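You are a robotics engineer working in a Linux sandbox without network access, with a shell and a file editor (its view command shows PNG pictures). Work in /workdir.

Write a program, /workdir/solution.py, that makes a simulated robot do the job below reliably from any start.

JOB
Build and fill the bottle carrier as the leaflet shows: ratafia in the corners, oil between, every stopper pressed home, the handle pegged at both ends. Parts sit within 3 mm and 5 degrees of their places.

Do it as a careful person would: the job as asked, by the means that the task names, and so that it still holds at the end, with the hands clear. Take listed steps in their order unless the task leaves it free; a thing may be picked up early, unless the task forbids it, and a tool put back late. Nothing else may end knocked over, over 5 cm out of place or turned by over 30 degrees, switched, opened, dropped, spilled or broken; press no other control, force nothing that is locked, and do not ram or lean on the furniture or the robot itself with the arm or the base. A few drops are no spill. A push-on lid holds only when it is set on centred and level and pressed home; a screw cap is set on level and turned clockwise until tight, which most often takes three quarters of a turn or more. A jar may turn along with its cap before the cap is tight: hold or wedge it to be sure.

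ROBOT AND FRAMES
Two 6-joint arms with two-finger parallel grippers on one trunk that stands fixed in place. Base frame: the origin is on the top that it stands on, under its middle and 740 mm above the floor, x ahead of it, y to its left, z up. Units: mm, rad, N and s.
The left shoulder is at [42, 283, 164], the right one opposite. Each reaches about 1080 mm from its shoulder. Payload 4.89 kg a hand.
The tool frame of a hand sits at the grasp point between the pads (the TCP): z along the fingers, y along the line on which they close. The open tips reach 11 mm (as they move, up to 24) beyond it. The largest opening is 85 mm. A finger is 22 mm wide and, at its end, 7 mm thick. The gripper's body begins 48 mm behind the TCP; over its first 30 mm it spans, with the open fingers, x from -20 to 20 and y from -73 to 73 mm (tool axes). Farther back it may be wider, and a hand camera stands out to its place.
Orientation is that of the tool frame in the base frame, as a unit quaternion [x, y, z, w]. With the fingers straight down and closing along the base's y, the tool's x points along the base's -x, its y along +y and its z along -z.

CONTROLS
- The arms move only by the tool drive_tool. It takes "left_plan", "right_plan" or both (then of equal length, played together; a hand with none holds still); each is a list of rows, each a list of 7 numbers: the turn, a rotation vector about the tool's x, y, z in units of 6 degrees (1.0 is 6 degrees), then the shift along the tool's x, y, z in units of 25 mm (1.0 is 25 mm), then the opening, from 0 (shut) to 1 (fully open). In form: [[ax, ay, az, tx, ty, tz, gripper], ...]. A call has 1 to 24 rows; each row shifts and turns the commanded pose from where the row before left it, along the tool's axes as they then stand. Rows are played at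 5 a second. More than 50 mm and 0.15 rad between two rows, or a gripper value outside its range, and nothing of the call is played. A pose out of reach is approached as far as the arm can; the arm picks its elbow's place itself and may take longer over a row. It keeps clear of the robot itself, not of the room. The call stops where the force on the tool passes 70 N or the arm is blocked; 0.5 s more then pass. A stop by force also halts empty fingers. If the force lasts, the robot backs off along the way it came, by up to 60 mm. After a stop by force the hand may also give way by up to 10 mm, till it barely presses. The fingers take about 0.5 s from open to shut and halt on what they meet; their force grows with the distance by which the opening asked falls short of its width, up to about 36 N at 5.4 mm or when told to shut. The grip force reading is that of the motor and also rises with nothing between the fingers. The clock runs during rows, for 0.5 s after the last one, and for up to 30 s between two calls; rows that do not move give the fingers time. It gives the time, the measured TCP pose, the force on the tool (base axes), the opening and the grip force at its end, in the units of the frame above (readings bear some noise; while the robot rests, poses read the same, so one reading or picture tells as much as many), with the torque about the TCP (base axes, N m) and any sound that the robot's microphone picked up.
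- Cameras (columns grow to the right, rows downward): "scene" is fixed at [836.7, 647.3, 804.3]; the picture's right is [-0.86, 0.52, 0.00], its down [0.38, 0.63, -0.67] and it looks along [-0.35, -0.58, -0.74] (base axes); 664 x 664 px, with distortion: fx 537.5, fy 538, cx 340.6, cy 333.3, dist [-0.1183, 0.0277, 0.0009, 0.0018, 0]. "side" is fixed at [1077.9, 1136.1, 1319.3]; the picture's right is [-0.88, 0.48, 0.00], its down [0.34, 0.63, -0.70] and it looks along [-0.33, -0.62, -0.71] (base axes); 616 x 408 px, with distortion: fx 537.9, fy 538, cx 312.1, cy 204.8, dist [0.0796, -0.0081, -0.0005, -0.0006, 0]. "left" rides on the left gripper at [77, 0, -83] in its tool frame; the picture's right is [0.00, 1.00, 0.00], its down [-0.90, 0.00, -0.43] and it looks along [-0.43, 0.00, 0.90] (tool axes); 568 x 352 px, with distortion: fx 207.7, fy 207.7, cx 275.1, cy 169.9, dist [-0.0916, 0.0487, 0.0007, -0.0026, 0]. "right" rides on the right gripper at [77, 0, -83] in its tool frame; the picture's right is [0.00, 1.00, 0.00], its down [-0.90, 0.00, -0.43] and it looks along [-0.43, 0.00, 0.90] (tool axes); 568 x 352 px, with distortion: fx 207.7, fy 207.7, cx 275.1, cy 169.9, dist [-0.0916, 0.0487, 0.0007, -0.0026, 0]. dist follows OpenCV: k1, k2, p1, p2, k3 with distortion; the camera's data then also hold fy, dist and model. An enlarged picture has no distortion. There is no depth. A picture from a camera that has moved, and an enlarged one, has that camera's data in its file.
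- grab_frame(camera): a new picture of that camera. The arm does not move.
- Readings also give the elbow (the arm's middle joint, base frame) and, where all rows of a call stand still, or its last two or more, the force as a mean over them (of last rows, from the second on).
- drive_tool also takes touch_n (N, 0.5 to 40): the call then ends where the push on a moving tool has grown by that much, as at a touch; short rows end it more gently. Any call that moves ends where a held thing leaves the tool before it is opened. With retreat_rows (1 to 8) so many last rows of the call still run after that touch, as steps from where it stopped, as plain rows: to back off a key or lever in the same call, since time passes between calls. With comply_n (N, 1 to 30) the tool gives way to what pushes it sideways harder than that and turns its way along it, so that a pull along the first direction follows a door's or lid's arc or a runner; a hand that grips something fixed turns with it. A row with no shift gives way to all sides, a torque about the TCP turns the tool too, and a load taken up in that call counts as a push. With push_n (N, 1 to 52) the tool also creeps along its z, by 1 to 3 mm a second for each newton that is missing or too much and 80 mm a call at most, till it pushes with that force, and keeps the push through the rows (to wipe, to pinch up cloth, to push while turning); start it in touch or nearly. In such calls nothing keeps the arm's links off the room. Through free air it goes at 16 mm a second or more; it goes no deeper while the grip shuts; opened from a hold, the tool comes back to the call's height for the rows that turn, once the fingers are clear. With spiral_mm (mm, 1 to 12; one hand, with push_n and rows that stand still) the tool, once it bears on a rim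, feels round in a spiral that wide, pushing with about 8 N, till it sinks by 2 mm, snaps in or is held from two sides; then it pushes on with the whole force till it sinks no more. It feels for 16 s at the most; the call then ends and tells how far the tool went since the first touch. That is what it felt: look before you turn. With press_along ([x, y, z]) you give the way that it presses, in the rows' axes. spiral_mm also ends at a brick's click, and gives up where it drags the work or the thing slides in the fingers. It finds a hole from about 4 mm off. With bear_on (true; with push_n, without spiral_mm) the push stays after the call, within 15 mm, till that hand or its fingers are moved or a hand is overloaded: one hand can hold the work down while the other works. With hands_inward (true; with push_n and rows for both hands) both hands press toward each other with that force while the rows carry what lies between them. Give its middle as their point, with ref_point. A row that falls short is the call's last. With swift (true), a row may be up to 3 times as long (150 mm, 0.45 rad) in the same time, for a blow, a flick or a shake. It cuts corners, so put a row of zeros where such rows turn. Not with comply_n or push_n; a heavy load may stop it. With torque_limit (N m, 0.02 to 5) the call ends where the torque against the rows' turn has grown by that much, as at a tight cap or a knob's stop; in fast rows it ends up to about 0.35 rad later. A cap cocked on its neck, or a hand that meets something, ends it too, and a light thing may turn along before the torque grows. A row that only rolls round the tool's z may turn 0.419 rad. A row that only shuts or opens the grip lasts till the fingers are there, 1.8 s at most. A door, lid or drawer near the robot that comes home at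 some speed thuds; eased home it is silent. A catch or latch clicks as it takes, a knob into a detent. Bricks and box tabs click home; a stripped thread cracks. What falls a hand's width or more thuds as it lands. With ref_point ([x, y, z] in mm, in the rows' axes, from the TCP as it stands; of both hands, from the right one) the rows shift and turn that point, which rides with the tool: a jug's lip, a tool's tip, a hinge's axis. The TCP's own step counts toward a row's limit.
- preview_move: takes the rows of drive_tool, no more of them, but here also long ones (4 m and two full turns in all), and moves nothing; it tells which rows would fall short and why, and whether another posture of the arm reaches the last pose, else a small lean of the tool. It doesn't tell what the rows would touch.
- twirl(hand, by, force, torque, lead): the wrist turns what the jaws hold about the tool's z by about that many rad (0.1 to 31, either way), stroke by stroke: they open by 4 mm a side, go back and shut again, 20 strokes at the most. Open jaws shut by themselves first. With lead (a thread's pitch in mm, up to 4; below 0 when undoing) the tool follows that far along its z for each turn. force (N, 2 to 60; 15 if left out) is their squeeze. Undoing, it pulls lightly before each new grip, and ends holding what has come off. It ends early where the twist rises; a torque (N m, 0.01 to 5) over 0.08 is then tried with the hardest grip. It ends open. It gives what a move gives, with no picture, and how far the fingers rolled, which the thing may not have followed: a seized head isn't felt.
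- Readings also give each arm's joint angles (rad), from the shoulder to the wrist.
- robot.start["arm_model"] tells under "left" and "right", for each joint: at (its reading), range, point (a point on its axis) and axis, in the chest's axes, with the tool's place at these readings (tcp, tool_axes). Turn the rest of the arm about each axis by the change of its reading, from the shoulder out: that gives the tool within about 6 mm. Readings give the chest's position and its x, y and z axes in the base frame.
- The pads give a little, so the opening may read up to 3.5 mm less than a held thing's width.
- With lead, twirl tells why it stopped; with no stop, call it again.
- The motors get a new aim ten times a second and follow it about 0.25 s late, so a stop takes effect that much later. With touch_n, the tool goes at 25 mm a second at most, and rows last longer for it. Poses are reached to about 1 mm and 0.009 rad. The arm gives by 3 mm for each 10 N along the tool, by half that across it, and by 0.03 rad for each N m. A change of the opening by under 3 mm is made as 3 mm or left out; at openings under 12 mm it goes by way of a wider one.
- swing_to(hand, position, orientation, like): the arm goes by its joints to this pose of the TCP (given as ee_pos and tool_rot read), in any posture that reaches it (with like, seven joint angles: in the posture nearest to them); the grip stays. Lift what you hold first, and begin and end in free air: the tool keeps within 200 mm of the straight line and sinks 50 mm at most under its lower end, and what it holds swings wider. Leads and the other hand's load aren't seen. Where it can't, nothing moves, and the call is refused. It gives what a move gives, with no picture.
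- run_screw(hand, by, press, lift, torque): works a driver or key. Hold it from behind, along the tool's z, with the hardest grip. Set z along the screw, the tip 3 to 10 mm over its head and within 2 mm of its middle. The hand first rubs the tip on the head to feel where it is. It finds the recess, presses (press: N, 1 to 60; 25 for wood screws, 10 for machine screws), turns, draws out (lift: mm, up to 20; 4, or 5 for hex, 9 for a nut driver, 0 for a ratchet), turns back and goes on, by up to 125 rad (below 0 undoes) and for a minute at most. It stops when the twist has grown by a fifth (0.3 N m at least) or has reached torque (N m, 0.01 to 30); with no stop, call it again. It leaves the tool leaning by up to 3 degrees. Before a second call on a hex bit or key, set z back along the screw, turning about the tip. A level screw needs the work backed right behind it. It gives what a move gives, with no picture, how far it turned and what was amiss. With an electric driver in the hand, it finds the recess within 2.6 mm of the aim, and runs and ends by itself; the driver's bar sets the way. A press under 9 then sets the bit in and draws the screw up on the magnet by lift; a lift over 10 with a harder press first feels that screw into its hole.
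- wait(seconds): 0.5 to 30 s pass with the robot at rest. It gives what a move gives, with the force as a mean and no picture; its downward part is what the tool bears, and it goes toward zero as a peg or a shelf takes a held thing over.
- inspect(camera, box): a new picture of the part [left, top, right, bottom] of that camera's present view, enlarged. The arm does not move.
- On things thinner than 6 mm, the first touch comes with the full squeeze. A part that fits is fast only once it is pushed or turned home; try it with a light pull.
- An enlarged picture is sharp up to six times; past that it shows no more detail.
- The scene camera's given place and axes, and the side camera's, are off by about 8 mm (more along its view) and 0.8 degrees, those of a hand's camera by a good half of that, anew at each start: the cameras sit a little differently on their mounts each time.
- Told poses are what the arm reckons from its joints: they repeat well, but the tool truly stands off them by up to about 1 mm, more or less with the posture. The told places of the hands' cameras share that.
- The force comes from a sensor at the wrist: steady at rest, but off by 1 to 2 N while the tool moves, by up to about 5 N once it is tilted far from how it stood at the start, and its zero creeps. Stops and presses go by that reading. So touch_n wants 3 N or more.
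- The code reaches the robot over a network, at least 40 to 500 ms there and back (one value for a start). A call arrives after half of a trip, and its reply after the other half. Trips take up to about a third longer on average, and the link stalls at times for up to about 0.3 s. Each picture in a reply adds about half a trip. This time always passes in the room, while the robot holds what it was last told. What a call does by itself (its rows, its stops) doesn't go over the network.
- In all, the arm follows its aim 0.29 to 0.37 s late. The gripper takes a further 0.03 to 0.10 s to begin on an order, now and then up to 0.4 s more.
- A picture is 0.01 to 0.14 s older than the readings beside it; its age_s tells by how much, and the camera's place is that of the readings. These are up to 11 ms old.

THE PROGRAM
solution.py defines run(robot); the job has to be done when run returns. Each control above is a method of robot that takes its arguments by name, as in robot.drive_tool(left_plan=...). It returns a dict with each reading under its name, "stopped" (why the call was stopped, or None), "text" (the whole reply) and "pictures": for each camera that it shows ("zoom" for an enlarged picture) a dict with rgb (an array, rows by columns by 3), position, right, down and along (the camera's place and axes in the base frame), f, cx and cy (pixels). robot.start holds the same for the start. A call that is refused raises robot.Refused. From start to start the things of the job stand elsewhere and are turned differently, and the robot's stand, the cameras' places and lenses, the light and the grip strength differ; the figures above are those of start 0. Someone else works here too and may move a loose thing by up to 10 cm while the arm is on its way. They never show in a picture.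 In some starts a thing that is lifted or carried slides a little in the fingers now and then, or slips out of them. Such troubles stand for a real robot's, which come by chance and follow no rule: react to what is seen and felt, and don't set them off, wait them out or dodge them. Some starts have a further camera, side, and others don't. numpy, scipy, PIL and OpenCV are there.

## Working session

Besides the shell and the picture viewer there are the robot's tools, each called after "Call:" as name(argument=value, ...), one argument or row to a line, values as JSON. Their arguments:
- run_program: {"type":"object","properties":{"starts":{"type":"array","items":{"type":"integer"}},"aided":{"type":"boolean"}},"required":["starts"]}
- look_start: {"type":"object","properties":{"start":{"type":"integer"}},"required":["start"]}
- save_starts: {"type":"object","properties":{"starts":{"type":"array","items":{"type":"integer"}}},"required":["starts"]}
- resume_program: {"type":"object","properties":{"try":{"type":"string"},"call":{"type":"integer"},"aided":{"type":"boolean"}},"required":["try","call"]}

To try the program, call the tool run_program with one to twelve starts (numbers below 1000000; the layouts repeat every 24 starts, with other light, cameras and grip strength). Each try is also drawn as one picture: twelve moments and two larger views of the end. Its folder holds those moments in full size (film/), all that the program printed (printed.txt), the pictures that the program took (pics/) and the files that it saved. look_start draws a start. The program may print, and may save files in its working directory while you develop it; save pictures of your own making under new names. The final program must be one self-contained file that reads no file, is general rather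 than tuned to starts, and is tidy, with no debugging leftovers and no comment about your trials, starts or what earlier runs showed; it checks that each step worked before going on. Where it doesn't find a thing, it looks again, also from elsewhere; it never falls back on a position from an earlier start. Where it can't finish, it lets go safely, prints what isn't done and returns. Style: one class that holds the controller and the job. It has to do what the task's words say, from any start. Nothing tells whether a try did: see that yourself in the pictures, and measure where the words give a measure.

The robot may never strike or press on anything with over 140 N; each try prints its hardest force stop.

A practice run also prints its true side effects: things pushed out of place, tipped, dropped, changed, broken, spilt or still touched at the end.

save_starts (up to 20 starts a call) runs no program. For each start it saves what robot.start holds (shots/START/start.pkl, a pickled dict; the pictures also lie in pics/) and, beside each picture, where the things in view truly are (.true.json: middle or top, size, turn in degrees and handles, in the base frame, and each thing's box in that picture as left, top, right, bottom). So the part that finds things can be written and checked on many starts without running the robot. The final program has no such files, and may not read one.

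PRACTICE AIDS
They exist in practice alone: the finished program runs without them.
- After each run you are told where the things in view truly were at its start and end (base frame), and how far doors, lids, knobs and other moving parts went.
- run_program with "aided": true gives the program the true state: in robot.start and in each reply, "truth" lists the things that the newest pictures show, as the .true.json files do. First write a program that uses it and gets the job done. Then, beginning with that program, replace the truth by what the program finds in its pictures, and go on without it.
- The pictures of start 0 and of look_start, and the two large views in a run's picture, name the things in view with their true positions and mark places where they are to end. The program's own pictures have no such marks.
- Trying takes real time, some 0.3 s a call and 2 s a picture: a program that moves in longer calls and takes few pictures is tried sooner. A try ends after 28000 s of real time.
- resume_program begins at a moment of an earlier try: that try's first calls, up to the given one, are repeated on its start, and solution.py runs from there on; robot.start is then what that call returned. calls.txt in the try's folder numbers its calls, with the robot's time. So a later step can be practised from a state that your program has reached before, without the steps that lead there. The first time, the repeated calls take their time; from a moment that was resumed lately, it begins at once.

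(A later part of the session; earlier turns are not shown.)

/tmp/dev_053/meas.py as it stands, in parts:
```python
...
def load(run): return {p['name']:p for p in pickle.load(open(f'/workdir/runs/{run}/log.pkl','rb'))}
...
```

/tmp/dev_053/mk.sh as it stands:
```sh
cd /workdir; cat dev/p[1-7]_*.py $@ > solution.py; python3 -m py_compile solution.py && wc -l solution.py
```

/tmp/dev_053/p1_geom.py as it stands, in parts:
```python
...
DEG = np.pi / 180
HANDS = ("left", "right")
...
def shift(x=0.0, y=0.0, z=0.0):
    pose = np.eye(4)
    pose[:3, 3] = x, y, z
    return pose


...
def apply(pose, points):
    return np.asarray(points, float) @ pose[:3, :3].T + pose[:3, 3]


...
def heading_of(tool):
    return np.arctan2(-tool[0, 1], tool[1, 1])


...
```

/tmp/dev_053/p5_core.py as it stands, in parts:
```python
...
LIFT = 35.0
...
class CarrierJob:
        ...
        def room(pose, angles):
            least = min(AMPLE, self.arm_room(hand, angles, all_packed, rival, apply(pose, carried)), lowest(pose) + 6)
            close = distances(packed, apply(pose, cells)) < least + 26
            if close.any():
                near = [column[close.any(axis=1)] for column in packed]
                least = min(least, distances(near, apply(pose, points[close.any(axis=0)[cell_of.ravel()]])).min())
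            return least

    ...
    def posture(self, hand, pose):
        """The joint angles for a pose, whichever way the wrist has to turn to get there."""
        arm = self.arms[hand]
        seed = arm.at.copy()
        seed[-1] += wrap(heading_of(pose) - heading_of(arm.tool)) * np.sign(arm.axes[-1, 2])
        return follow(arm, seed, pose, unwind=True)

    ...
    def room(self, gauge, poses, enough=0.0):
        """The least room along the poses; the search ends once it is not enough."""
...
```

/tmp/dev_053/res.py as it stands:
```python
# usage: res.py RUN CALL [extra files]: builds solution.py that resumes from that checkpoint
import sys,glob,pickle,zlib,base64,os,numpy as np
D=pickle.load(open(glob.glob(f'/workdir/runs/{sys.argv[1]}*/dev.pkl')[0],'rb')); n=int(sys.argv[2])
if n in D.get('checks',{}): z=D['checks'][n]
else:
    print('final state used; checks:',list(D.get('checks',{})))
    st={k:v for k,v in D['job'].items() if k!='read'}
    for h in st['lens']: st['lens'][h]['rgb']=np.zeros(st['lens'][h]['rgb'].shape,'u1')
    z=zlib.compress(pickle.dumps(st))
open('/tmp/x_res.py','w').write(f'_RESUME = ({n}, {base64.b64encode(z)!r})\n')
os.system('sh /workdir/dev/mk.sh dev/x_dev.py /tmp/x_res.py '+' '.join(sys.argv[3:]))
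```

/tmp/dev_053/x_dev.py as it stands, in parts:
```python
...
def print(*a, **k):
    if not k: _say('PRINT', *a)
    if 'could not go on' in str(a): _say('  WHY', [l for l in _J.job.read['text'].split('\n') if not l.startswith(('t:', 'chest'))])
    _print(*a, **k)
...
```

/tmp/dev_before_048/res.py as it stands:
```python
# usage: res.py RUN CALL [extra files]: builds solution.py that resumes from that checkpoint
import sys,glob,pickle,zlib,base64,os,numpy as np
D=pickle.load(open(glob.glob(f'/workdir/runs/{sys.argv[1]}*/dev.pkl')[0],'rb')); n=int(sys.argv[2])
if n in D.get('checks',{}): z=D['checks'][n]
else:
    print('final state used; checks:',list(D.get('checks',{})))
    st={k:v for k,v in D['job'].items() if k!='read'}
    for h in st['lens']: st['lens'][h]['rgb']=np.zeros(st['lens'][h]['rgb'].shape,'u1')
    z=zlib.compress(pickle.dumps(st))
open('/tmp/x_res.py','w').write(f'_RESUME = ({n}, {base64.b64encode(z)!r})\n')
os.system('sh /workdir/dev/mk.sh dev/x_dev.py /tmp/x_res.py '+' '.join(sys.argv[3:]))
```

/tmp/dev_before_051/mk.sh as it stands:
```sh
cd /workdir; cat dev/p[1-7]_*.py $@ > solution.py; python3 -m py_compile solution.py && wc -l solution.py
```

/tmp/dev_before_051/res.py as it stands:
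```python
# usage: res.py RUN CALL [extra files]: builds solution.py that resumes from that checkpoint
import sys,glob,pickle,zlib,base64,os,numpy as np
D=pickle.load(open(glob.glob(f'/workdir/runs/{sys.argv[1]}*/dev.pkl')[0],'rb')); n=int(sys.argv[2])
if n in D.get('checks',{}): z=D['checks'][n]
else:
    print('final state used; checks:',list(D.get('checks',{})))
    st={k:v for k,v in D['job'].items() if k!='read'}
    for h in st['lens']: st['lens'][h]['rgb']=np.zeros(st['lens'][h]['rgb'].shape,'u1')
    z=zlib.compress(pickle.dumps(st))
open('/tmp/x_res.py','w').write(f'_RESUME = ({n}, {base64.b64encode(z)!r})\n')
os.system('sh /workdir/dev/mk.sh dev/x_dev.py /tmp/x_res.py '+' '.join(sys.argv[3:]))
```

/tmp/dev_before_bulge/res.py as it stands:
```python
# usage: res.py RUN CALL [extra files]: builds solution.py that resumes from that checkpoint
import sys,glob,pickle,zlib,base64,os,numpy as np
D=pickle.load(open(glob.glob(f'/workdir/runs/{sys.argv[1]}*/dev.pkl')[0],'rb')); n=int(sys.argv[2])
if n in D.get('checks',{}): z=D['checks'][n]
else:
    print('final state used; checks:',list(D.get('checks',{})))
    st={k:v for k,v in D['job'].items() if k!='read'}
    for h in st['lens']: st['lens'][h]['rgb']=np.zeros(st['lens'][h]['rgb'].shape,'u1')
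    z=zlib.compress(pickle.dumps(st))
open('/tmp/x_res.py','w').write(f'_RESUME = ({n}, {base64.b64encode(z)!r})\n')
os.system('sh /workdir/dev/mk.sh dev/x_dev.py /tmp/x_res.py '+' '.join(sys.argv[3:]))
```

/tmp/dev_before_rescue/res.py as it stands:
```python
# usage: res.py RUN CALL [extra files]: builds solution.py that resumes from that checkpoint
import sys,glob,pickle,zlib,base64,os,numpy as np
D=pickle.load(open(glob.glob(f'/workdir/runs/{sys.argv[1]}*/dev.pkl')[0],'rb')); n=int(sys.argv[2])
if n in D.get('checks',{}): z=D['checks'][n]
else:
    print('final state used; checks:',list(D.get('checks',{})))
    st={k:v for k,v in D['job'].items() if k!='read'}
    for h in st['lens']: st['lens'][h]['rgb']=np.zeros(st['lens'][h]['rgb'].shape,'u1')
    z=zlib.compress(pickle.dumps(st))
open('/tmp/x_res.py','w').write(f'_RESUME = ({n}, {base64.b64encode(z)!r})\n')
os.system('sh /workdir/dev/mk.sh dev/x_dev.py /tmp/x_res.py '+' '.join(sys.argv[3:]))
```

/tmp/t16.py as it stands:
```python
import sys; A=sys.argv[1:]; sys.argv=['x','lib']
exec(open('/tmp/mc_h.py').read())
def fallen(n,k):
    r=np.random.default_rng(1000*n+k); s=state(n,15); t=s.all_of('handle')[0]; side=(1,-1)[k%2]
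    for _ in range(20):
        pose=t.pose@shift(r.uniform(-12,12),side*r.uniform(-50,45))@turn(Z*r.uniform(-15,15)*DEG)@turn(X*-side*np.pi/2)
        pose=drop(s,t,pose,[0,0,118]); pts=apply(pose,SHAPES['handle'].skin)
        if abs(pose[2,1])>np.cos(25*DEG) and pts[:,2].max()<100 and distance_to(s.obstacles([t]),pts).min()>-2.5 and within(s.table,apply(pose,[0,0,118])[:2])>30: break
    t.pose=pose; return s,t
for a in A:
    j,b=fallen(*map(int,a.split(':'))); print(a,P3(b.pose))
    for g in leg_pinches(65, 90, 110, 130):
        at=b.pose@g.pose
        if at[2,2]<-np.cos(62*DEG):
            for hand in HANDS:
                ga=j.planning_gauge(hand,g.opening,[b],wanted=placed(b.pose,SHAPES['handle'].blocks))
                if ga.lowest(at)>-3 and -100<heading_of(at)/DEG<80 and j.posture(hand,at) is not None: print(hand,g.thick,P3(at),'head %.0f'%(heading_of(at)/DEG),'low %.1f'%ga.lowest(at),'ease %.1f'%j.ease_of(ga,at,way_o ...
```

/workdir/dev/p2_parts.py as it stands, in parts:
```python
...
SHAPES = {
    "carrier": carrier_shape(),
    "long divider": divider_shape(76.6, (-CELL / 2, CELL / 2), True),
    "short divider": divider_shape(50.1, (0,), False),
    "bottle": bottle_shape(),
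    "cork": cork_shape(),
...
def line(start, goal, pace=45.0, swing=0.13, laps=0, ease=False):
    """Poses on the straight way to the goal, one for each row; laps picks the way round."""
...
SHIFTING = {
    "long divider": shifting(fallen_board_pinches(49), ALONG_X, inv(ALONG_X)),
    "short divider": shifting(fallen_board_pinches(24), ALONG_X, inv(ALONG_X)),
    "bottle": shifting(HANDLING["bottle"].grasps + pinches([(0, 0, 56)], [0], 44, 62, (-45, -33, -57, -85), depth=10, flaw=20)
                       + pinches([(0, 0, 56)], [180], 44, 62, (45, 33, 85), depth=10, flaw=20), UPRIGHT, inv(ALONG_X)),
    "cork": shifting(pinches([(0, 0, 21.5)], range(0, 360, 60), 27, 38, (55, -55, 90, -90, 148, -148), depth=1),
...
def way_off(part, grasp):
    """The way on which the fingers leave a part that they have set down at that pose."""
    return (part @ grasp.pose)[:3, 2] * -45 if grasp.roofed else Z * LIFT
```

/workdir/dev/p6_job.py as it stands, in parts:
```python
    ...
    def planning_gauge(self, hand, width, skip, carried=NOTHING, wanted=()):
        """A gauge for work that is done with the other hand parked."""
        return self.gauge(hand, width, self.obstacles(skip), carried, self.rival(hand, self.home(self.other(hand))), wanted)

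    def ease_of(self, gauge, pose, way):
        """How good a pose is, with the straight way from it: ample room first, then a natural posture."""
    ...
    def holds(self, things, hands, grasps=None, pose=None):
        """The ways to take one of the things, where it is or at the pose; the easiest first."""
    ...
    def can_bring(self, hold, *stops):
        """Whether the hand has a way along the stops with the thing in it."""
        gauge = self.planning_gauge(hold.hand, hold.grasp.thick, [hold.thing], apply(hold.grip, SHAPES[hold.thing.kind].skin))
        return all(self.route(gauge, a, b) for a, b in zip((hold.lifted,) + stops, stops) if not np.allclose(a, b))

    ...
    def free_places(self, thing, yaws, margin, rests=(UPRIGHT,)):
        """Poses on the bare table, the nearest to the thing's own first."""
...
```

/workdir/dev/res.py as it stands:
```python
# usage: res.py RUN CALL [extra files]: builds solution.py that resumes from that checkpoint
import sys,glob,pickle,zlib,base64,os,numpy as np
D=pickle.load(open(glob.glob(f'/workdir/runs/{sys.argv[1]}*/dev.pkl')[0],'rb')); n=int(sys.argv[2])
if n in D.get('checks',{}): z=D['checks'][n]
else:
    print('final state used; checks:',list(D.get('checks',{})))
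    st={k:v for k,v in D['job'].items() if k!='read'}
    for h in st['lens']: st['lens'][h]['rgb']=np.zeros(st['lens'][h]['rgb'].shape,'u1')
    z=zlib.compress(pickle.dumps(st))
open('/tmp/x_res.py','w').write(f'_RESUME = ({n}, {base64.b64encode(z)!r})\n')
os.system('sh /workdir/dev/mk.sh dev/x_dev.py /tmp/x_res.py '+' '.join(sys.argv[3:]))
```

```bash
cd /workdir && pkill -f mc_h; cat > /tmp/t17.py <<'EOF'
import sys; A0=sys.argv[1:]; sys.argv=['x']
exec(open('/tmp/t16.py').read())
for a in A0:
    j,b=fallen(*map(int,a.split(':'))); print(a,P3(b.pose))
    hs=list(islice(filter(j.can_fetch,j.holds([b],HANDS,SHIFTING['handle'].grasps)),8))
    for h in hs: print(h.hand,'%.1f'%h.ease,P3(h.lifted),'%.0f'%(heading_of(h.lifted)/DEG))
    n=m=0
    for pose in j.free_places(b,np.arange(-180,180,30)*DEG,25) if hs else ():
        n+=1
        able=[h for h in hs if all(j.ease_of(h.gauge,pose@h.grasp.pose,w)>-np.inf for w in (Z*LIFT,way_off(pose,h.grasp)))]
        if able:
            e=max([h.ease for h in j.holds([b],HANDS,pose=pose)],default=-99)
            if e>12:
                h=able[0]; goal=shift(z=LIFT)@pose@h.grasp.pose; t0=time.process_time()
                r=j.can_bring(h,goal); print(P3(pose),len(able),'%.1f'%e,r,P3(goal),'%.0f'%(heading_of(goal)/DEG),'cpu %.1f'%(time.process_time()-t0)); m+=1
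                if m==1:
                    g=j.planning_gauge(h.hand,8,[b],apply(h.grip,SHAPES['handle'].skin))
                    for p in line(shift(z=150)@h.lifted,shift(z=150)@goal,60,.25): print('   ',P3(p),'%.0f'%g.room(p,j.posture(h.hand,p)),why(j,h.hand,p,8,[b],apply(h.grip,SHAPES['handle'].skin)))
                if m>3: break
    print(n,m)
EOF
export OMP_NUM_THREADS=1 OPENBLAS_NUM_THREADS=1; timeout 500 python3 /tmp/t17.py 23:0 21:0| cut -c1-220
```

```text
23:0 (498.4 317.0 25.9 | 159.39 tilt 89.82)
left -5.9 (561.2 225.5 76.1 | 68.22 tilt 32.86) -111
left -5.9 (561.2 225.5 76.1 | -111.78 tilt 32.86) 69
left -5.9 (394.1 288.4 81.7 | 68.22 tilt 32.86) -111
left -5.9 (394.1 288.4 81.7 | -111.78 tilt 32.86) 69
left -6.2 (550.6 197.5 76.2 | 68.22 tilt 32.86) -111
left -6.4 (383.5 260.3 81.8 | 68.22 tilt 32.86) -111
left -6.4 (550.6 197.5 76.2 | -111.78 tilt 32.86) 69
left -6.5 (540.1 169.4 76.3 | 68.22 tilt 32.86) -111
(408.4 317.0 0.0 | 159.39 tilt 0.00) 3 36.0 False (331.1 365.1 98.6 | 69.39 tilt 57.00) -111 cpu 1.2
    (385.1 299.3 234.1 | 68.63 tilt 20.04) 22 q0.21/-0.34/-1.7 
    (376.1 310.3 236.5 | 68.92 tilt 7.27) 22 q0.02/-0.41/-1.9 
    (367.1 321.3 239.0 | 69.13 tilt 5.78) 13 q-0.18/-0.45/-2.1 
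    (358.1 332.2 241.4 | 69.28 tilt 18.53) -9 q-0.37/-0.45/-2.3 leaflet h183 a-9 c184
    (349.1 343.2 243.8 | 69.38 tilt 31.35) -21 q-0.53/-0.40/-2.5 leaflet h182 a-21 c180
    (340.1 354.2 246.2 | 69.43 tilt 44.17) -17 q-0.65/-0.32/-2.7 leaflet h182 a-17 c169
    (331.1 365.1 248.6 | 69.39 tilt 57.00) -5 q-0.75/-0.21/-2.9 leaflet h184 a-5 c161
(363.4 317.0 0.0 | 159.39 tilt 0.00) 3 35.9 False (286.1 365.1 98.6 | 69.39 tilt 57.00) -111 cpu 1.3
(498.4 452.0 0.0 | 159.39 tilt 0.00) 3 26.0 False (421.1 500.1 98.6 | 69.39 tilt 57.00) -111 cpu 6.8
(543.4 452.0 0.0 | 159.39 tilt 0.00) 3 21.3 False (466.1 500.1 98.6 | 69.39 tilt 57.00) -111 cpu 4.9
11 4
21:0 (454.8 354.3 23.0 | 14.27 tilt 86.07)
0 0
```

```bash
cd /workdir && python3 dev/res.py 054_start179 489 && wc -l solution.py
```

```text
2169 solution.py
2169 solution.py
```

Call:
resume_program(
  try="054_start179",
  call=489,
)

```text
start 179: the program ran to its end; ended at 1382 s after 116 calls; force stops 0; side effects: none; picture: runs/055_start179/film.png
truly, at the start (base frame, mm): wooden bottle carrier middle [432.0, -25.0, 29.0], turned 93.0 degrees; long divider middle [349.0, -270.0, 37.0], turned 94.0 degrees; short divider middle [439.0, -265.0, 37.0], turned 94.0 degrees; short divider middle [394.0, -267.0, 37.0], turned 94.0 degrees; small ratafia bottle middle [645.0, -99.0, 63.0], turned 99.0 degrees; small oil bottle middle [609.0, -247.0, 63.0], turned 61.0 degrees; small ratafia bottle middle [501.0, -334.0, 63.0], turned 118.0 degrees; small ratafia bottle middle [528.0, 144.0, 63.0], turned 92.0 degrees; small oil bottle middle [512.0, 220.0, 63.0], turned -154.0 degrees; small ratafia bottle middle [620.0, 152.0, 63.0], turned -106.0 degrees; carrier handle middle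 [365.0, 389.0, 100.0], turned -178.0 degrees; handle peg middle [658.0, -28.0, 9.0], turned -65.0 degrees; handle peg middle [651.0, 71.0, 9.0], turned 58.0 degrees; cork stopper middle [406.0, 122.0, 21.0], turned 91.0 degrees; cork stopper middle [405.0, 170.0, 21.0], turned 91.0 degrees; cork stopper middle [404.0, 218.0, 21.0], turned 91.0 degrees
truly, at the end (base frame, mm): wooden bottle carrier middle [432.0, -26.0, 29.0], turned 93.0 degrees; long divider middle [432.0, -26.0, 31.0], turned -87.0 degrees; short divider middle [433.0, -53.0, 31.0], turned 3.0 degrees; short divider middle [430.0, 1.0, 31.0], turned -177.0 degrees; small ratafia bottle middle [408.0, -80.0, 69.0], turned 133.0 degrees; small oil bottle middle [406.0, -27.0, 69.0], turned 99.0 degrees; small ratafia bottle middle [402.0, 26.0, 69.0], turned 178.0 degrees; small ratafia bottle middle [463.0, -78.0, 69.0], turned 35.0 degrees; small oil bottle middle [459.0, -25.0, 69.0], turned -180.0 degrees; small ratafia bottle middle [456.0, 29.0, 69.0], turned 167.0 degrees; carrier handle middle [432.0, -26.0, 100.0], turned 94.0 degrees; handle peg middle [438.0, -125.0, 35.0], turned -87.0 degrees; handle peg middle [426.0, 75.0, 35.0], turned 94.0 degrees; cork stopper middle [408.0, -80.0, 132.0], turned 95.0 degrees; cork stopper middle [402.0, 26.0, 132.0], turned 65.0 degrees; cork stopper middle [406.0, -27.0, 132.0], turned 96.0 degrees
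The carrier is built and filled.
```

```bash
cd /workdir && grep -E "PICK|SETDOWN|PRINT|fit" runs/055_start179/log.txt | head -12 | cut -c1-160; python3 dev/res.py 054_start179 572 >/dev/null
```

```text
1110.7 #489 PICK left handle (360.6 391.4 42.3|4.0 t84.5) heading -86 tilt 39 cpu 8
1126.4 #493   fit0 other [0] sh 0.81 n 162 d [-0.5 -0.8 0.0] [0.0 -0.0 0.4] (368.4 273.5 30.9|0.4 t0.0)
1139.7 #500 SETDOWN left (360.6 301.4 0.0|4.0 t0.0)
1157.8 #508   fit1 other [1] sh 0.82 n 277 d [0.1 -2.8 0.0] [-0.1 -0.0 -1.8] (361.1 298.4 0.0|2.3 t0.1)
1157.8 #508 PICK left handle (361.1 298.4 0.0|2.3 t0.1) heading 2 tilt 0 cpu 11
1171.5 #512   fit2 other [2] sh 0.87 n 190 d [-0.1 -7.0 0.1] [-3.4 -0.0 1.5] (361.2 291.3 0.1|3.8 t3.4)
1190.0 #519   fit3 other [3] sh 0.92 n 216 d [-0.2 0.1 0.0] [0.0 0.0 -0.1] (431.0 -25.7 0.0|93.4 t0.0)
1204.4 #523   fit4 other [4] sh 0.87 n 181 d [0.2 0.0 0.0] [0.0 0.0 -0.0] (431.0 -25.6 0.0|93.3 t0.0)
1204.4 #525   fit5 carrier [6] sh 0.77 n 283 d [-0.0 0.1 0.5] [0.1 -0.0 0.1] (430.8 -25.6 0.5|93.4 t0.1)
1204.4 #525   fit6 other [5, 6] sh 0.92 n 223 d [0.1 0.4 0.3] [4.2 -0.2 -0.1] (443.9 -25.7 80.8|-86.5 t4.7)
1204.4 #525   fit7 other [5, 6] sh 0.95 n 227 d [0.3 0.6 2.3] [4.0 -0.1 -0.2] (443.6 -25.6 82.8|-86.5 t4.5)
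1207.7 #527   fit8 other [7] sh 0.91 n 181 d [-0.1 -0.1 0.0] [0.0 0.0 -0.0] (431.1 -25.6 0.0|93.3 t0.0)
```

Call:
resume_program(
  try="054_start179",
  call=572,
)

```text
start 179: the program ran to its end; ended at 1754 s after 170 calls; force stops 0; side effects: none; picture: runs/056_start179/film.png
truly, at the start (base frame, mm): wooden bottle carrier middle [432.0, -25.0, 29.0], turned 93.0 degrees; long divider middle [349.0, -270.0, 37.0], turned 94.0 degrees; short divider middle [439.0, -265.0, 37.0], turned 94.0 degrees; short divider middle [394.0, -267.0, 37.0], turned 94.0 degrees; small ratafia bottle middle [645.0, -99.0, 63.0], turned 99.0 degrees; small oil bottle middle [609.0, -247.0, 63.0], turned 61.0 degrees; small ratafia bottle middle [501.0, -334.0, 63.0], turned 118.0 degrees; small ratafia bottle middle [528.0, 144.0, 63.0], turned 92.0 degrees; small oil bottle middle [512.0, 220.0, 63.0], turned -154.0 degrees; small ratafia bottle middle [620.0, 152.0, 63.0], turned -106.0 degrees; carrier handle middle [365.0, 389.0, 100.0], turned -178.0 degrees; handle peg middle [658.0, -28.0, 9.0], turned -65.0 degrees; handle peg middle [651.0, 71.0, 9.0], turned 58.0 degrees; cork stopper middle [406.0, 122.0, 21.0], turned 91.0 degrees; cork stopper middle [405.0, 170.0, 21.0], turned 91.0 degrees; cork stopper middle [404.0, 218.0, 21.0], turned 91.0 degrees
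truly, at the end (base frame, mm): wooden bottle carrier middle [432.0, -26.0, 29.0], turned 93.0 degrees; long divider middle [432.0, -26.0, 31.0], turned -87.0 degrees; short divider middle [433.0, -52.0, 31.0], turned 3.0 degrees; short divider middle [430.0, 1.0, 31.0], turned -177.0 degrees; small ratafia bottle middle [408.0, -80.0, 69.0], turned 133.0 degrees; small oil bottle middle [405.0, -27.0, 69.0], turned 99.0 degrees; small ratafia bottle middle [401.0, 26.0, 69.0], turned 178.0 degrees; small ratafia bottle middle [463.0, -77.0, 69.0], turned 35.0 degrees; small oil bottle middle [458.0, -24.0, 69.0], turned -180.0 degrees; small ratafia bottle middle [456.0, 29.0, 69.0], turned 167.0 degrees; carrier handle middle [432.0, -26.0, 100.0], turned 93.0 degrees; handle peg middle [438.0, -125.0, 35.0], turned -87.0 degrees; handle peg middle [426.0, 74.0, 35.0], turned 93.0 degrees; cork stopper middle [408.0, -80.0, 132.0], turned 95.0 degrees; cork stopper middle [401.0, 26.0, 132.0], turned 65.0 degrees; cork stopper middle [405.0, -27.0, 132.0], turned 96.0 degrees
Trouble: the fingers did not close on the peg
The carrier is built and filled.
```

```bash
cd /workdir && grep -E "PICK|SETDOWN|PRINT|STOCK" runs/056_start179/log.txt | cut -c1-200; grep -B8 "did not close" runs/056_start179/log.txt | cut -c1-200
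```

```text
1339.1 #572 PICK left handle (361.0 484.9 17.1|-16.7 t89.8) heading 73 tilt 33 cpu 5
1360.3 #579 SETDOWN left (316.0 484.9 0.0|-16.7 t0.0)
1379.2 #586 PICK left handle (316.1 484.6 0.0|-16.3 t0.1) heading -16 tilt 0 cpu 12
1442.6 #613 PICK left peg (656.4 79.3 9.0|-121.7 t0.0) heading -122 tilt 24 cpu 17
1466.9 #622 PRINT Trouble: the fingers did not close on the peg
1598.1 #676 STOCK True leafle(281.7 -37.0 0.0|9.2 t0.0) carrie(430.9 -25.6 0.0|93.3 t0.0) peg(661.7 -38.0 9.0|114.1 t0.0) peg(585.9 92.7 9.0|-123.2 t0.0)
1598.1 #676 PICK left peg (585.9 92.7 9.0|-123.2 t0.0) heading -123 tilt 24 cpu 27
1652.4 #698 PICK left peg (661.7 -38.0 9.0|114.1 t0.0) heading -66 tilt 0 cpu 31
1682.8 #713 SETDOWN left (641.7 -38.0 9.0|84.1 t0.0)
1696.3 #720 PICK right peg (642.0 -37.5 9.0|85.4 t0.0) heading 85 tilt 24 cpu 33
1754.0 #742 PRINT The carrier is built and filled.
1442.6 #613 PICK left peg (656.4 79.3 9.0|-121.7 t0.0) heading -122 tilt 24 cpu 17
1454.5 #616   drive left {} w 32 -> 30.5 (431.2 -27.5 254.4|93.4 t1.0) F [-0.5 1.1 -0.3]  
1459.1 #618   fit13 other [11] sh 0.94 n 122 d [-1.0 0.7 0.0] [0.0 0.0 -0.4] (657.5 79.8 9.0|-122.2 t0.0)
1461.5 #619   settle  [0.12 -0.25 0.00] [-0.14 -0.08 0.06]
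1463.7 #620   drive left {'touch_n': 6} w None -> 30.5 (664.5 91.8 27.5|57.9 t23.9) F [-0.4 1.0 0.9]  
1463.7 #620   settle  [-0.31 0.44 -0.58] [-0.14 -0.08 0.06]
1465.3 #621   drive left {} w 0 -> 0.0 (665.3 91.3 27.6|57.8 t24.0) F [-0.7 0.7 1.0]  
1466.9 #622   drive left {} w 32 -> 32.0 (665.3 91.3 27.5|57.8 t24.0) F [-0.3 0.7 0.8]  
1466.9 #622 PRINT Trouble: the fingers did not close on the peg
```

```bash
cd /workdir && sh dev/mk.sh dev/x_dev.py && rm -rf /tmp/dev_057 && cp -r dev /tmp/dev_057 && export OMP_NUM_THREADS=1 OPENBLAS_NUM_THREADS=1 && (nohup python3 dev/sim.py > /tmp/sim_real.txt 2>&1 &)
```

```text
2168 solution.py
```

Call:
run_program(
  starts=[180,181,182,184,186,189,190,191],
)

```text
start 180: the program ran to its end; ended at 1367 s after 513 calls; force stops 0; side effects: none; picture: runs/057_start180/film.png
truly, at the start (base frame, mm): wooden bottle carrier middle [449.0, 38.0, 29.0], turned 109.0 degrees; long divider middle [364.0, -171.0, 37.0], turned 94.0 degrees; short divider middle [454.0, -165.0, 37.0], turned 94.0 degrees; short divider middle [409.0, -168.0, 37.0], turned 94.0 degrees; small ratafia bottle middle [606.0, -112.0, 63.0], turned 98.0 degrees; small oil bottle middle [510.0, -186.0, 63.0], turned 90.0 degrees; small ratafia bottle middle [460.0, -279.0, 63.0], turned 124.0 degrees; small ratafia bottle middle [478.0, 212.0, 63.0], turned 75.0 degrees; small oil bottle middle [510.0, 345.0, 63.0], turned 76.0 degrees; small ratafia bottle middle [649.0, 232.0, 63.0], turned -127.0 degrees; carrier handle middle [419.0, 441.0, 100.0], turned -168.0 degrees; handle peg middle [662.0, 8.0, 9.0], turned -121.0 degrees; handle peg middle [613.0, 72.0, 9.0], turned -139.0 degrees; cork stopper middle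 [380.0, 198.0, 21.0], turned 89.0 degrees; cork stopper middle [380.0, 246.0, 21.0], turned 89.0 degrees; cork stopper middle [381.0, 294.0, 21.0], turned 89.0 degrees
truly, at the end (base frame, mm): wooden bottle carrier middle [450.0, 41.0, 29.0], turned 109.0 degrees; long divider middle [450.0, 41.0, 31.0], turned 109.0 degrees; short divider middle [458.0, 16.0, 31.0], turned 19.0 degrees; short divider middle [441.0, 66.0, 31.0], turned 19.0 degrees; small ratafia bottle middle [493.0, 1.0, 69.0], turned 89.0 degrees; small oil bottle middle [474.0, 51.0, 69.0], turned 139.0 degrees; small ratafia bottle middle [458.0, 100.0, 69.0], turned 143.0 degrees; small ratafia bottle middle [443.0, -17.0, 69.0], turned 33.0 degrees; small oil bottle middle [426.0, 33.0, 69.0], turned 35.0 degrees; small ratafia bottle middle [408.0, 83.0, 69.0], turned -168.0 degrees; carrier handle middle [449.0, 41.0, 100.0], turned 109.0 degrees; handle peg middle [417.0, 136.0, 35.0], turned 109.0 degrees; handle peg middle [482.0, -53.0, 35.0], turned -70.0 degrees; cork stopper middle [458.0, 100.0, 132.0], turned 79.0 degrees; cork stopper middle [408.0, 83.0, 132.0], turned 18.0 degrees; cork stopper middle [426.0, 33.0, 132.0], turned 18.0 degrees
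The carrier is built and filled.

start 181: the program ran to its end; ended at 1292 s after 519 calls; force stops 0; side effects: none; picture: runs/057_start181/film.png
truly, at the start (base frame, mm): wooden bottle carrier middle [412.0, 37.0, 29.0], turned 97.0 degrees; long divider middle [358.0, -172.0, 37.0], turned 61.0 degrees; short divider middle [437.0, -215.0, 37.0], turned 61.0 degrees; short divider middle [397.0, -193.0, 37.0], turned 61.0 degrees; small ratafia bottle middle [547.0, -101.0, 63.0], turned 88.0 degrees; small oil bottle middle [579.0, -201.0, 63.0], turned 80.0 degrees; small ratafia bottle middle [569.0, -299.0, 63.0], turned 69.0 degrees; small ratafia bottle middle [501.0, 197.0, 63.0], turned 100.0 degrees; small oil bottle middle [533.0, 336.0, 63.0], turned 104.0 degrees; small ratafia bottle middle [600.0, 283.0, 63.0], turned 83.0 degrees; carrier handle middle [334.0, 439.0, 100.0], turned -153.0 degrees; handle peg middle [525.0, 74.0, 9.0], turned -10.0 degrees; handle peg middle [601.0, 36.0, 9.0], turned 100.0 degrees; cork stopper middle [399.0, 189.0, 21.0], turned 82.0 degrees; cork stopper middle [406.0, 237.0, 21.0], turned 82.0 degrees; cork stopper middle [413.0, 284.0, 21.0], turned 82.0 degrees
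truly, at the end (base frame, mm): wooden bottle carrier middle [413.0, 42.0, 29.0], turned 98.0 degrees; long divider middle [413.0, 42.0, 31.0], turned 98.0 degrees; short divider middle [410.0, 68.0, 31.0], turned 8.0 degrees; short divider middle [416.0, 15.0, 31.0], turned 8.0 degrees; small ratafia bottle middle [393.0, -14.0, 69.0], turned 126.0 degrees; small oil bottle middle [438.0, 45.0, 69.0], turned 117.0 degrees; small ratafia bottle middle [445.0, -7.0, 69.0], turned 169.0 degrees; small ratafia bottle middle [432.0, 97.0, 69.0], turned 108.0 degrees; small oil bottle middle [387.0, 39.0, 69.0], turned 83.0 degrees; small ratafia bottle middle [380.0, 92.0, 69.0], turned 30.0 degrees; carrier handle middle [413.0, 42.0, 100.0], turned 98.0 degrees; handle peg middle [426.0, -57.0, 35.0], turned -82.0 degrees; handle peg middle [400.0, 141.0, 35.0], turned 98.0 degrees; cork stopper middle [445.0, -7.0, 132.0], turned 89.0 degrees; cork stopper middle [432.0, 97.0, 132.0], turned 148.0 degrees; cork stopper middle [387.0, 39.0, 132.0], turned -1.0 degrees
The carrier is built and filled.

start 182: the program ran to its end; ended at 1248 s after 513 calls; force stops 0; side effects: none; picture: runs/057_start182/film.png
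truly, at the start (base frame, mm): wooden bottle carrier middle [465.0, -20.0, 29.0], turned 86.0 degrees; long divider middle [339.0, -273.0, 37.0], turned 94.0 degrees; short divider middle [429.0, -267.0, 37.0], turned 94.0 degrees; short divider middle [384.0, -270.0, 37.0], turned 94.0 degrees; small ratafia bottle middle [598.0, -176.0, 63.0], turned 72.0 degrees; small oil bottle middle [612.0, -258.0, 63.0], turned 67.0 degrees; small ratafia bottle middle [505.0, -341.0, 63.0], turned -2.0 degrees; small ratafia bottle middle [650.0, 49.0, 63.0], turned -145.0 degrees; small oil bottle middle [492.0, 260.0, 63.0], turned 78.0 degrees; small ratafia bottle middle [610.0, 231.0, 63.0], turned 104.0 degrees; carrier handle middle [557.0, 379.0, 100.0], turned 177.0 degrees; handle peg middle [569.0, -49.0, 9.0], turned 103.0 degrees; handle peg middle [566.0, 71.0, 9.0], turned 98.0 degrees; cork stopper middle [396.0, 182.0, 21.0], turned 86.0 degrees; cork stopper middle [400.0, 230.0, 21.0], turned 86.0 degrees; cork stopper middle [403.0, 278.0, 21.0], turned 86.0 degrees
truly, at the end (base frame, mm): wooden bottle carrier middle [462.0, -20.0, 29.0], turned 86.0 degrees; long divider middle [462.0, -19.0, 31.0], turned -94.0 degrees; short divider middle [463.0, 7.0, 31.0], turned 176.0 degrees; short divider middle [460.0, -46.0, 31.0], turned 176.0 degrees; small ratafia bottle middle [432.0, -70.0, 69.0], turned 128.0 degrees; small oil bottle middle [435.0, -18.0, 69.0], turned 95.0 degrees; small ratafia bottle middle [492.0, 33.0, 69.0], turned -5.0 degrees; small ratafia bottle middle [485.0, -75.0, 69.0], turned -118.0 degrees; small oil bottle middle [488.0, -21.0, 69.0], turned 44.0 degrees; small ratafia bottle middle [440.0, 35.0, 69.0], turned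 41.0 degrees; carrier handle middle [462.0, -19.0, 100.0], turned 86.0 degrees; handle peg middle [456.0, -119.0, 35.0], turned -93.0 degrees; handle peg middle [468.0, 80.0, 35.0], turned 86.0 degrees; cork stopper middle [492.0, 33.0, 132.0], turned 52.0 degrees; cork stopper middle [440.0, 35.0, 132.0], turned -8.0 degrees; cork stopper middle [488.0, -21.0, 132.0], turned 52.0 degrees
The carrier is built and filled.

start 184: the program ran to its end; ended at 1274 s after 507 calls; force stops 0; side effects: none; picture: runs/057_start184/film.png
truly, at the start (base frame, mm): wooden bottle carrier middle [444.0, 62.0, 29.0], turned 93.0 degrees; long divider middle [393.0, -205.0, 37.0], turned 69.0 degrees; short divider middle [477.0, -238.0, 37.0], turned 69.0 degrees; short divider middle [435.0, -222.0, 37.0], turned 69.0 degrees; small ratafia bottle middle [524.0, -92.0, 63.0], turned 80.0 degrees; small oil bottle middle [653.0, -77.0, 63.0], turned 98.0 degrees; small ratafia bottle middle [611.0, -208.0, 63.0], turned 80.0 degrees; small ratafia bottle middle [485.0, 226.0, 63.0], turned 102.0 degrees; small oil bottle middle [550.0, 333.0, 63.0], turned 72.0 degrees; small ratafia bottle middle [642.0, 267.0, 63.0], turned 118.0 degrees; carrier handle middle [482.0, 470.0, 100.0], turned -168.0 degrees; handle peg middle [579.0, -8.0, 9.0], turned -163.0 degrees; handle peg middle [602.0, 46.0, 9.0], turned 133.0 degrees; cork stopper middle [352.0, 222.0, 21.0], turned 88.0 degrees; cork stopper middle [354.0, 270.0, 21.0], turned 88.0 degrees; cork stopper middle [356.0, 318.0, 21.0], turned 88.0 degrees
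truly, at the end (base frame, mm): wooden bottle carrier middle [443.0, 62.0, 29.0], turned 93.0 degrees; long divider middle [443.0, 62.0, 31.0], turned 93.0 degrees; short divider middle [442.0, 89.0, 31.0], turned 2.0 degrees; short divider middle [445.0, 35.0, 31.0], turned 3.0 degrees; small ratafia bottle middle [419.0, 8.0, 69.0], turned 113.0 degrees; small oil bottle middle [471.0, 64.0, 69.0], turned 100.0 degrees; small ratafia bottle middle [472.0, 10.0, 69.0], turned 112.0 degrees; small ratafia bottle middle [468.0, 117.0, 69.0], turned 105.0 degrees; small oil bottle middle [417.0, 61.0, 69.0], turned 45.0 degrees; small ratafia bottle middle [415.0, 115.0, 69.0], turned 60.0 degrees; carrier handle middle [443.0, 62.0, 100.0], turned 93.0 degrees; handle peg middle [448.0, -39.0, 35.0], turned -88.0 degrees; handle peg middle [439.0, 162.0, 35.0], turned 93.0 degrees; cork stopper middle [419.0, 8.0, 132.0], turned 60.0 degrees; cork stopper middle [417.0, 61.0, 132.0], turned 0.0 degrees; cork stopper middle [471.0, 64.0, 132.0], turned 30.0 degrees
The carrier is built and filled.

start 186: the program ran to its end; ended at 1362 s after 603 calls; force stops 0; side effects: none; picture: runs/057_start186/film.png
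truly, at the start (base frame, mm): wooden bottle carrier middle [447.0, -127.0, 29.0], turned 87.0 degrees; long divider middle [337.0, -389.0, 37.0], turned 83.0 degrees; short divider middle [426.0, -399.0, 37.0], turned 83.0 degrees; short divider middle [382.0, -394.0, 37.0], turned 83.0 degrees; small ratafia bottle middle [651.0, -176.0, 63.0], turned -150.0 degrees; small oil bottle middle [554.0, -305.0, 63.0], turned 100.0 degrees; small ratafia bottle middle [590.0, -463.0, 63.0], turned -88.0 degrees; small ratafia bottle middle [488.0, 20.0, 63.0], turned 75.0 degrees; small oil bottle middle [520.0, 147.0, 63.0], turned 111.0 degrees; small ratafia bottle middle [635.0, -1.0, 63.0], turned 99.0 degrees; carrier handle middle [511.0, 261.0, 100.0], turned 177.0 degrees; handle peg middle [574.0, -243.0, 9.0], turned 4.0 degrees; handle peg middle [568.0, -89.0, 9.0], turned 109.0 degrees; cork stopper middle [404.0, 43.0, 21.0], turned 86.0 degrees; cork stopper middle [407.0, 91.0, 21.0], turned 86.0 degrees; cork stopper middle [411.0, 139.0, 21.0], turned 86.0 degrees
truly, at the end (base frame, mm): wooden bottle carrier middle [428.0, -105.0, 29.0], turned 78.0 degrees; long divider middle [428.0, -105.0, 31.0], turned -102.0 degrees; short divider middle [423.0, -131.0, 31.0], turned -11.0 degrees; short divider middle [434.0, -79.0, 31.0], turned -12.0 degrees; small ratafia bottle middle [413.0, -48.0, 69.0], turned -101.0 degrees; small oil bottle middle [402.0, -100.0, 69.0], turned 119.0 degrees; small ratafia bottle middle [442.0, -163.0, 69.0], turned 140.0 degrees; small ratafia bottle middle [392.0, -150.0, 69.0], turned 94.0 degrees; small oil bottle middle [453.0, -112.0, 69.0], turned 100.0 degrees; small ratafia bottle middle [465.0,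 -58.0, 69.0], turned 58.0 degrees; carrier handle middle [428.0, -105.0, 100.0], turned 78.0 degrees; handle peg middle [407.0, -204.0, 35.0], turned -102.0 degrees; handle peg middle [449.0, -8.0, 35.0], turned 78.0 degrees; cork stopper middle [465.0, -58.0, 132.0], turned 74.0 degrees; cork stopper middle [413.0, -48.0, 132.0], turned 134.0 degrees; cork stopper middle [402.0, -100.0, 132.0], turned 14.0 degrees
Trouble: the left arm has no room for its move
The carrier is built and filled.

start 189: the program ran to its end; ended at 1439 s after 536 calls; force stops 0; side effects: none; picture: runs/057_start189/film.png
truly, at the start (base frame, mm): wooden bottle carrier middle [470.0, -47.0, 29.0], turned 85.0 degrees; long divider middle [262.0, -260.0, 37.0], turned 100.0 degrees; short divider middle [351.0, -244.0, 37.0], turned 100.0 degrees; short divider middle [306.0, -252.0, 37.0], turned 100.0 degrees; small ratafia bottle middle [522.0, -207.0, 63.0], turned 60.0 degrees; small oil bottle middle [632.0, -212.0, 63.0], turned 12.0 degrees; small ratafia bottle middle [467.0, -433.0, 63.0], turned 64.0 degrees; small ratafia bottle middle [488.0, 120.0, 63.0], turned 80.0 degrees; small oil bottle middle [488.0, 188.0, 63.0], turned 107.0 degrees; small ratafia bottle middle [644.0, 171.0, 63.0], turned 110.0 degrees; carrier handle middle [464.0, 325.0, 100.0], turned -166.0 degrees; handle peg middle [618.0, -123.0, 9.0], turned 139.0 degrees; handle peg middle [619.0, -38.0, 9.0], turned 97.0 degrees; cork stopper middle [414.0, 109.0, 21.0], turned 89.0 degrees; cork stopper middle [415.0, 157.0, 21.0], turned 89.0 degrees; cork stopper middle [416.0, 205.0, 21.0], turned 89.0 degrees
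truly, at the end (base frame, mm): wooden bottle carrier middle [467.0, -44.0, 29.0], turned 83.0 degrees; long divider middle [467.0, -44.0, 31.0], turned 83.0 degrees; short divider middle [464.0, -70.0, 31.0], turned 173.0 degrees; short divider middle [470.0, -17.0, 31.0], turned 173.0 degrees; small ratafia bottle middle [446.0, 13.0, 69.0], turned 113.0 degrees; small oil bottle middle [441.0, -41.0, 69.0], turned 36.0 degrees; small ratafia bottle middle [499.0, 5.0, 69.0], turned 177.0 degrees; small ratafia bottle middle [435.0, -92.0, 69.0], turned 43.0 degrees; small oil bottle middle [494.0, -46.0, 69.0], turned 71.0 degrees; small ratafia bottle middle [488.0, -99.0, 69.0], turned 73.0 degrees; carrier handle middle [467.0, -44.0, 100.0], turned 83.0 degrees; handle peg middle [455.0, -143.0, 35.0], turned -97.0 degrees; handle peg middle [479.0, 56.0, 35.0], turned 83.0 degrees; cork stopper middle [499.0, 5.0, 132.0], turned 53.0 degrees; cork stopper middle [446.0, 13.0, 132.0], turned 23.0 degrees; cork stopper middle [494.0, -46.0, 132.0], turned 22.0 degrees
The carrier is built and filled.

start 190: the program ran to its end; ended at 1303 s after 568 calls; force stops 0; side effects: none; picture: runs/057_start190/film.png
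truly, at the start (base frame, mm): wooden bottle carrier middle [429.0, -46.0, 29.0], turned 91.0 degrees; long divider middle [296.0, -244.0, 37.0], turned 82.0 degrees; short divider middle [385.0, -256.0, 37.0], turned 82.0 degrees; short divider middle [341.0, -250.0, 37.0], turned 82.0 degrees; small ratafia bottle middle [515.0, -192.0, 63.0], turned 75.0 degrees; small oil bottle middle [613.0, -299.0, 63.0], turned 57.0 degrees; small ratafia bottle middle [549.0, -433.0, 63.0], turned 24.0 degrees; small ratafia bottle middle [491.0, 100.0, 63.0], turned 95.0 degrees; small oil bottle middle [506.0, 218.0, 63.0], turned 108.0 degrees; small ratafia bottle middle [568.0, 124.0, 63.0], turned 138.0 degrees; carrier handle middle [519.0, 355.0, 100.0], turned -166.0 degrees; handle peg middle [603.0, -139.0, 9.0], turned -177.0 degrees; handle peg middle [524.0, -85.0, 9.0], turned 63.0 degrees; cork stopper middle [414.0, 114.0, 21.0], turned 85.0 degrees; cork stopper middle [418.0, 162.0, 21.0], turned 85.0 degrees; cork stopper middle [423.0, 210.0, 21.0], turned 85.0 degrees
truly, at the end (base frame, mm): wooden bottle carrier middle [427.0, -45.0, 29.0], turned 92.0 degrees; long divider middle [427.0, -45.0, 31.0], turned 92.0 degrees; short divider middle [428.0, -72.0, 31.0], turned 2.0 degrees; short divider middle [426.0, -19.0, 31.0], turned 1.0 degrees; small ratafia bottle middle [399.0, 7.0, 69.0], turned 134.0 degrees; small oil bottle middle [401.0, -46.0, 69.0], turned 89.0 degrees; small ratafia bottle middle [401.0, -99.0, 69.0], turned 115.0 degrees; small ratafia bottle middle [455.0, -97.0, 69.0], turned 123.0 degrees; small oil bottle middle [454.0, -44.0, 69.0], turned 79.0 degrees; small ratafia bottle middle [454.0, 8.0, 69.0], turned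 80.0 degrees; carrier handle middle [427.0, -46.0, 100.0], turned 92.0 degrees; handle peg middle [430.0, -145.0, 35.0], turned -88.0 degrees; handle peg middle [424.0, 54.0, 35.0], turned 92.0 degrees; cork stopper middle [454.0, 8.0, 132.0], turned 55.0 degrees; cork stopper middle [399.0, 7.0, 132.0], turned -4.0 degrees; cork stopper middle [401.0, -46.0, 132.0], turned -4.0 degrees
Trouble: the short divider slipped out of the fingers
The carrier is built and filled.

start 191: the program ran to its end; ended at 1392 s after 574 calls; force stops 0; side effects: none; picture: runs/057_start191/film.png
truly, at the start (base frame, mm): wooden bottle carrier middle [453.0, -32.0, 29.0], turned 91.0 degrees; long divider middle [325.0, -281.0, 37.0], turned 85.0 degrees; short divider middle [414.0, -289.0, 37.0], turned 85.0 degrees; short divider middle [370.0, -285.0, 37.0], turned 85.0 degrees; small ratafia bottle middle [539.0, -196.0, 63.0], turned 98.0 degrees; small oil bottle middle [578.0, -292.0, 63.0], turned 83.0 degrees; small ratafia bottle middle [600.0, -400.0, 63.0], turned 65.0 degrees; small ratafia bottle middle [481.0, 116.0, 63.0], turned 94.0 degrees; small oil bottle middle [525.0, 205.0, 63.0], turned 120.0 degrees; small ratafia bottle middle [558.0, 101.0, 63.0], turned 85.0 degrees; carrier handle middle [524.0, 353.0, 100.0], turned 152.0 degrees; handle peg middle [574.0, -65.0, 9.0], turned 26.0 degrees; handle peg middle [652.0, -91.0, 9.0], turned 62.0 degrees; cork stopper middle [393.0, 112.0, 21.0], turned 79.0 degrees; cork stopper middle [402.0, 159.0, 21.0], turned 79.0 degrees; cork stopper middle [411.0, 206.0, 21.0], turned 79.0 degrees
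truly, at the end (base frame, mm): wooden bottle carrier middle [452.0, -32.0, 29.0], turned 91.0 degrees; long divider middle [452.0, -32.0, 31.0], turned 91.0 degrees; short divider middle [452.0, -5.0, 31.0], turned 1.0 degrees; short divider middle [453.0, -58.0, 31.0], turned 1.0 degrees; small ratafia bottle middle [425.0, 21.0, 69.0], turned 165.0 degrees; small oil bottle middle [426.0, -33.0, 69.0], turned 114.0 degrees; small ratafia bottle middle [478.0, 21.0, 69.0], turned 158.0 degrees; small ratafia bottle middle [480.0, -84.0, 69.0], turned 121.0 degrees; small oil bottle middle [479.0, -30.0, 69.0], turned 91.0 degrees; small ratafia bottle middle [427.0, -86.0, 69.0], turned 55.0 degrees; carrier handle middle [452.0, -32.0, 100.0], turned -89.0 degrees; handle peg middle [450.0, 68.0, 35.0], turned 92.0 degrees; handle peg middle [455.0, -132.0, 35.0], turned -89.0 degrees; cork stopper middle [478.0, 21.0, 132.0], turned 51.0 degrees; cork stopper middle [425.0, 21.0, 132.0], turned -9.0 degrees; cork stopper middle [426.0, -33.0, 132.0], turned 137.0 degrees
Trouble: the bottle slipped out of the fingers
The carrier is built and filled.
```

```bash
cd /workdir && python3 - <<'EOF'
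import json,glob
f=sorted(glob.glob('shots/0/pics/*scene.true.json'))[0]
d=json.load(open(f))
for t in (d if isinstance(d,list) else d.get('things',d)):
    if any(k in str(t) for k in('peg','carrier')): print(t)
EOF
grep -E "slide_in" runs/057_start184/log.txt | tail -3; grep -B12 "no room" runs/057_start186/log.txt | cut -c1-200; cat /tmp/sim_real.txt | cut -c1-200
```

```text
{'name': 'wooden bottle carrier', 'centre': [457.0, 30.0, 29.0], 'size': [200.0, 117.0, 58.0], 'yaw': 80.0, 'tilt': 0, 'foot_top_z': [0.0, 58.0], 'box': [306, 285, 394, 380]}
{'name': 'carrier handle', 'centre': [412.0, 441.0, 100.0], 'size': [187.0, 22.0, 175.0], 'yaw': -178.0, 'tilt': 0, 'foot_top_z': [12.0, 187.0], 'box': [460, 390, 586, 518]}
{'name': 'handle peg', 'centre': [640.0, 25.0, 9.0], 'size': [39.0, 18.0, 18.0], 'yaw': -91.0, 'tilt': 0, 'foot_top_z': [0.0, 18.0], 'box': [256, 362, 271, 381]}
{'name': 'handle peg', 'centre': [565.0, 114.0, 9.0], 'size': [39.0, 18.0, 18.0], 'yaw': 103.0, 'tilt': 0, 'foot_top_z': [0.0, 18.0], 'box': [315, 382, 333, 400]}
1088.7 #432   slide_in True short -0.69
1167.9 #464   slide_in True short -0.27
1258.8 #502   slide_in True short -0.72
1043.4 #468   fit97 other [93] sh 0.94 n 108 d [0.4 -0.3 -0.5] [-0.0 0.3 -0.0] (441.7 -163.5 167.1|-131.6 t0.4)
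1043.4 #468   fit98 other [93] sh 0.93 n 107 d [1.0 -0.2 -0.9] [-0.0 0.1 0.0] (441.2 -164.0 166.8|-131.6 t0.3)
1043.4 #468   fit99 other [93] sh 0.86 n 83 d [0.4 0.7 0.0] [0.0 0.0 0.0] (442.2 -163.8 6.0|0.0 t0.0)
1046.3 #469   settle  [0.30 0.07 0.77] [0.24 -0.19 0.05]
1048.2 #470   drive left {'touch_n': 4} w None -> 26.9 (448.4 -156.8 167.3|48.3 t21.9) F [-0.2 -1.5 0.2]  
1050.7 #471   drive left {'touch_n': 6} w None -> 26.9 (448.5 -157.3 158.8|48.3 t22.0) F [-0.5 -0.7 0.9] stopped in row 9 (left hand): TOUC 
1050.7 #471   slide_in True short 0.61
1052.2 #472   drive left {} w 36 -> 36.5 (448.5 -157.3 158.8|48.3 t22.0) F [-0.3 -0.8 0.2]  
1055.9 #474   drive left {} w 0 -> 0.0 (449.0 -156.6 182.4|48.4 t22.0) F [-0.4 -0.4 -0.6]  
1061.3 #476   drive left {'touch_n': 4} w None -> 0.0 (442.3 -164.2 170.1|48.4 t0.3) F [0.0 -0.4 0.1] stopped in row 13 (left hand): TOU 
1064.2 #477   drive left {'touch_n': 34} w None -> 0.0 (442.6 -165.0 169.0|48.4 t0.5) F [-0.5 -0.3 1.8] stopped in row 11 (left hand): TOU 
1064.2 #477   EXTRA heard snap
1064.2 #477 PRINT Trouble: the left arm has no room for its move
1 ok least 5 rows 2863 cpu 135 ['moved carrier 120mm 30deg', 'moved bottle 89mm 0deg', 'moved peg 161mm -150deg']
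0 ok least 2 rows 2776 cpu 212 ['moved carrier 28mm 40deg', 'moved handle 82mm 0deg', 'moved peg 221mm 120deg']
2 ok least 6 rows 2765 cpu 173 ['moved carrier 28mm 20deg', 'moved peg 28mm 0deg']
3 ok least 12 rows 2725 cpu 104 ['moved peg 0mm 30deg']
5 ok least 10 rows 2600 cpu 103 ['moved peg 0mm 60deg']
4 ok least 5 rows 2593 cpu 110 []
6 ok least 9 rows 2601 cpu 107 ['moved peg 40mm -0deg']
7 ok least 9 rows 2513 cpu 110 ['moved carrier 0mm -10deg']
9 ok least 5 rows 2616 cpu 81 []
8 ok least 8 rows 2658 cpu 144 ['moved carrier 0mm -20deg', 'moved peg 156mm -150deg']
10 ok least 11 rows 2729 cpu 88 ['moved peg 0mm -60deg']
11 ok least 5 rows 2656 cpu 87 ['moved peg 20mm -30deg']
12 ok least 6 rows 2636 cpu 90 ['moved peg 0mm 30deg']
13 ok least 7 rows 2593 cpu 76 ['moved peg 0mm -60deg']
```

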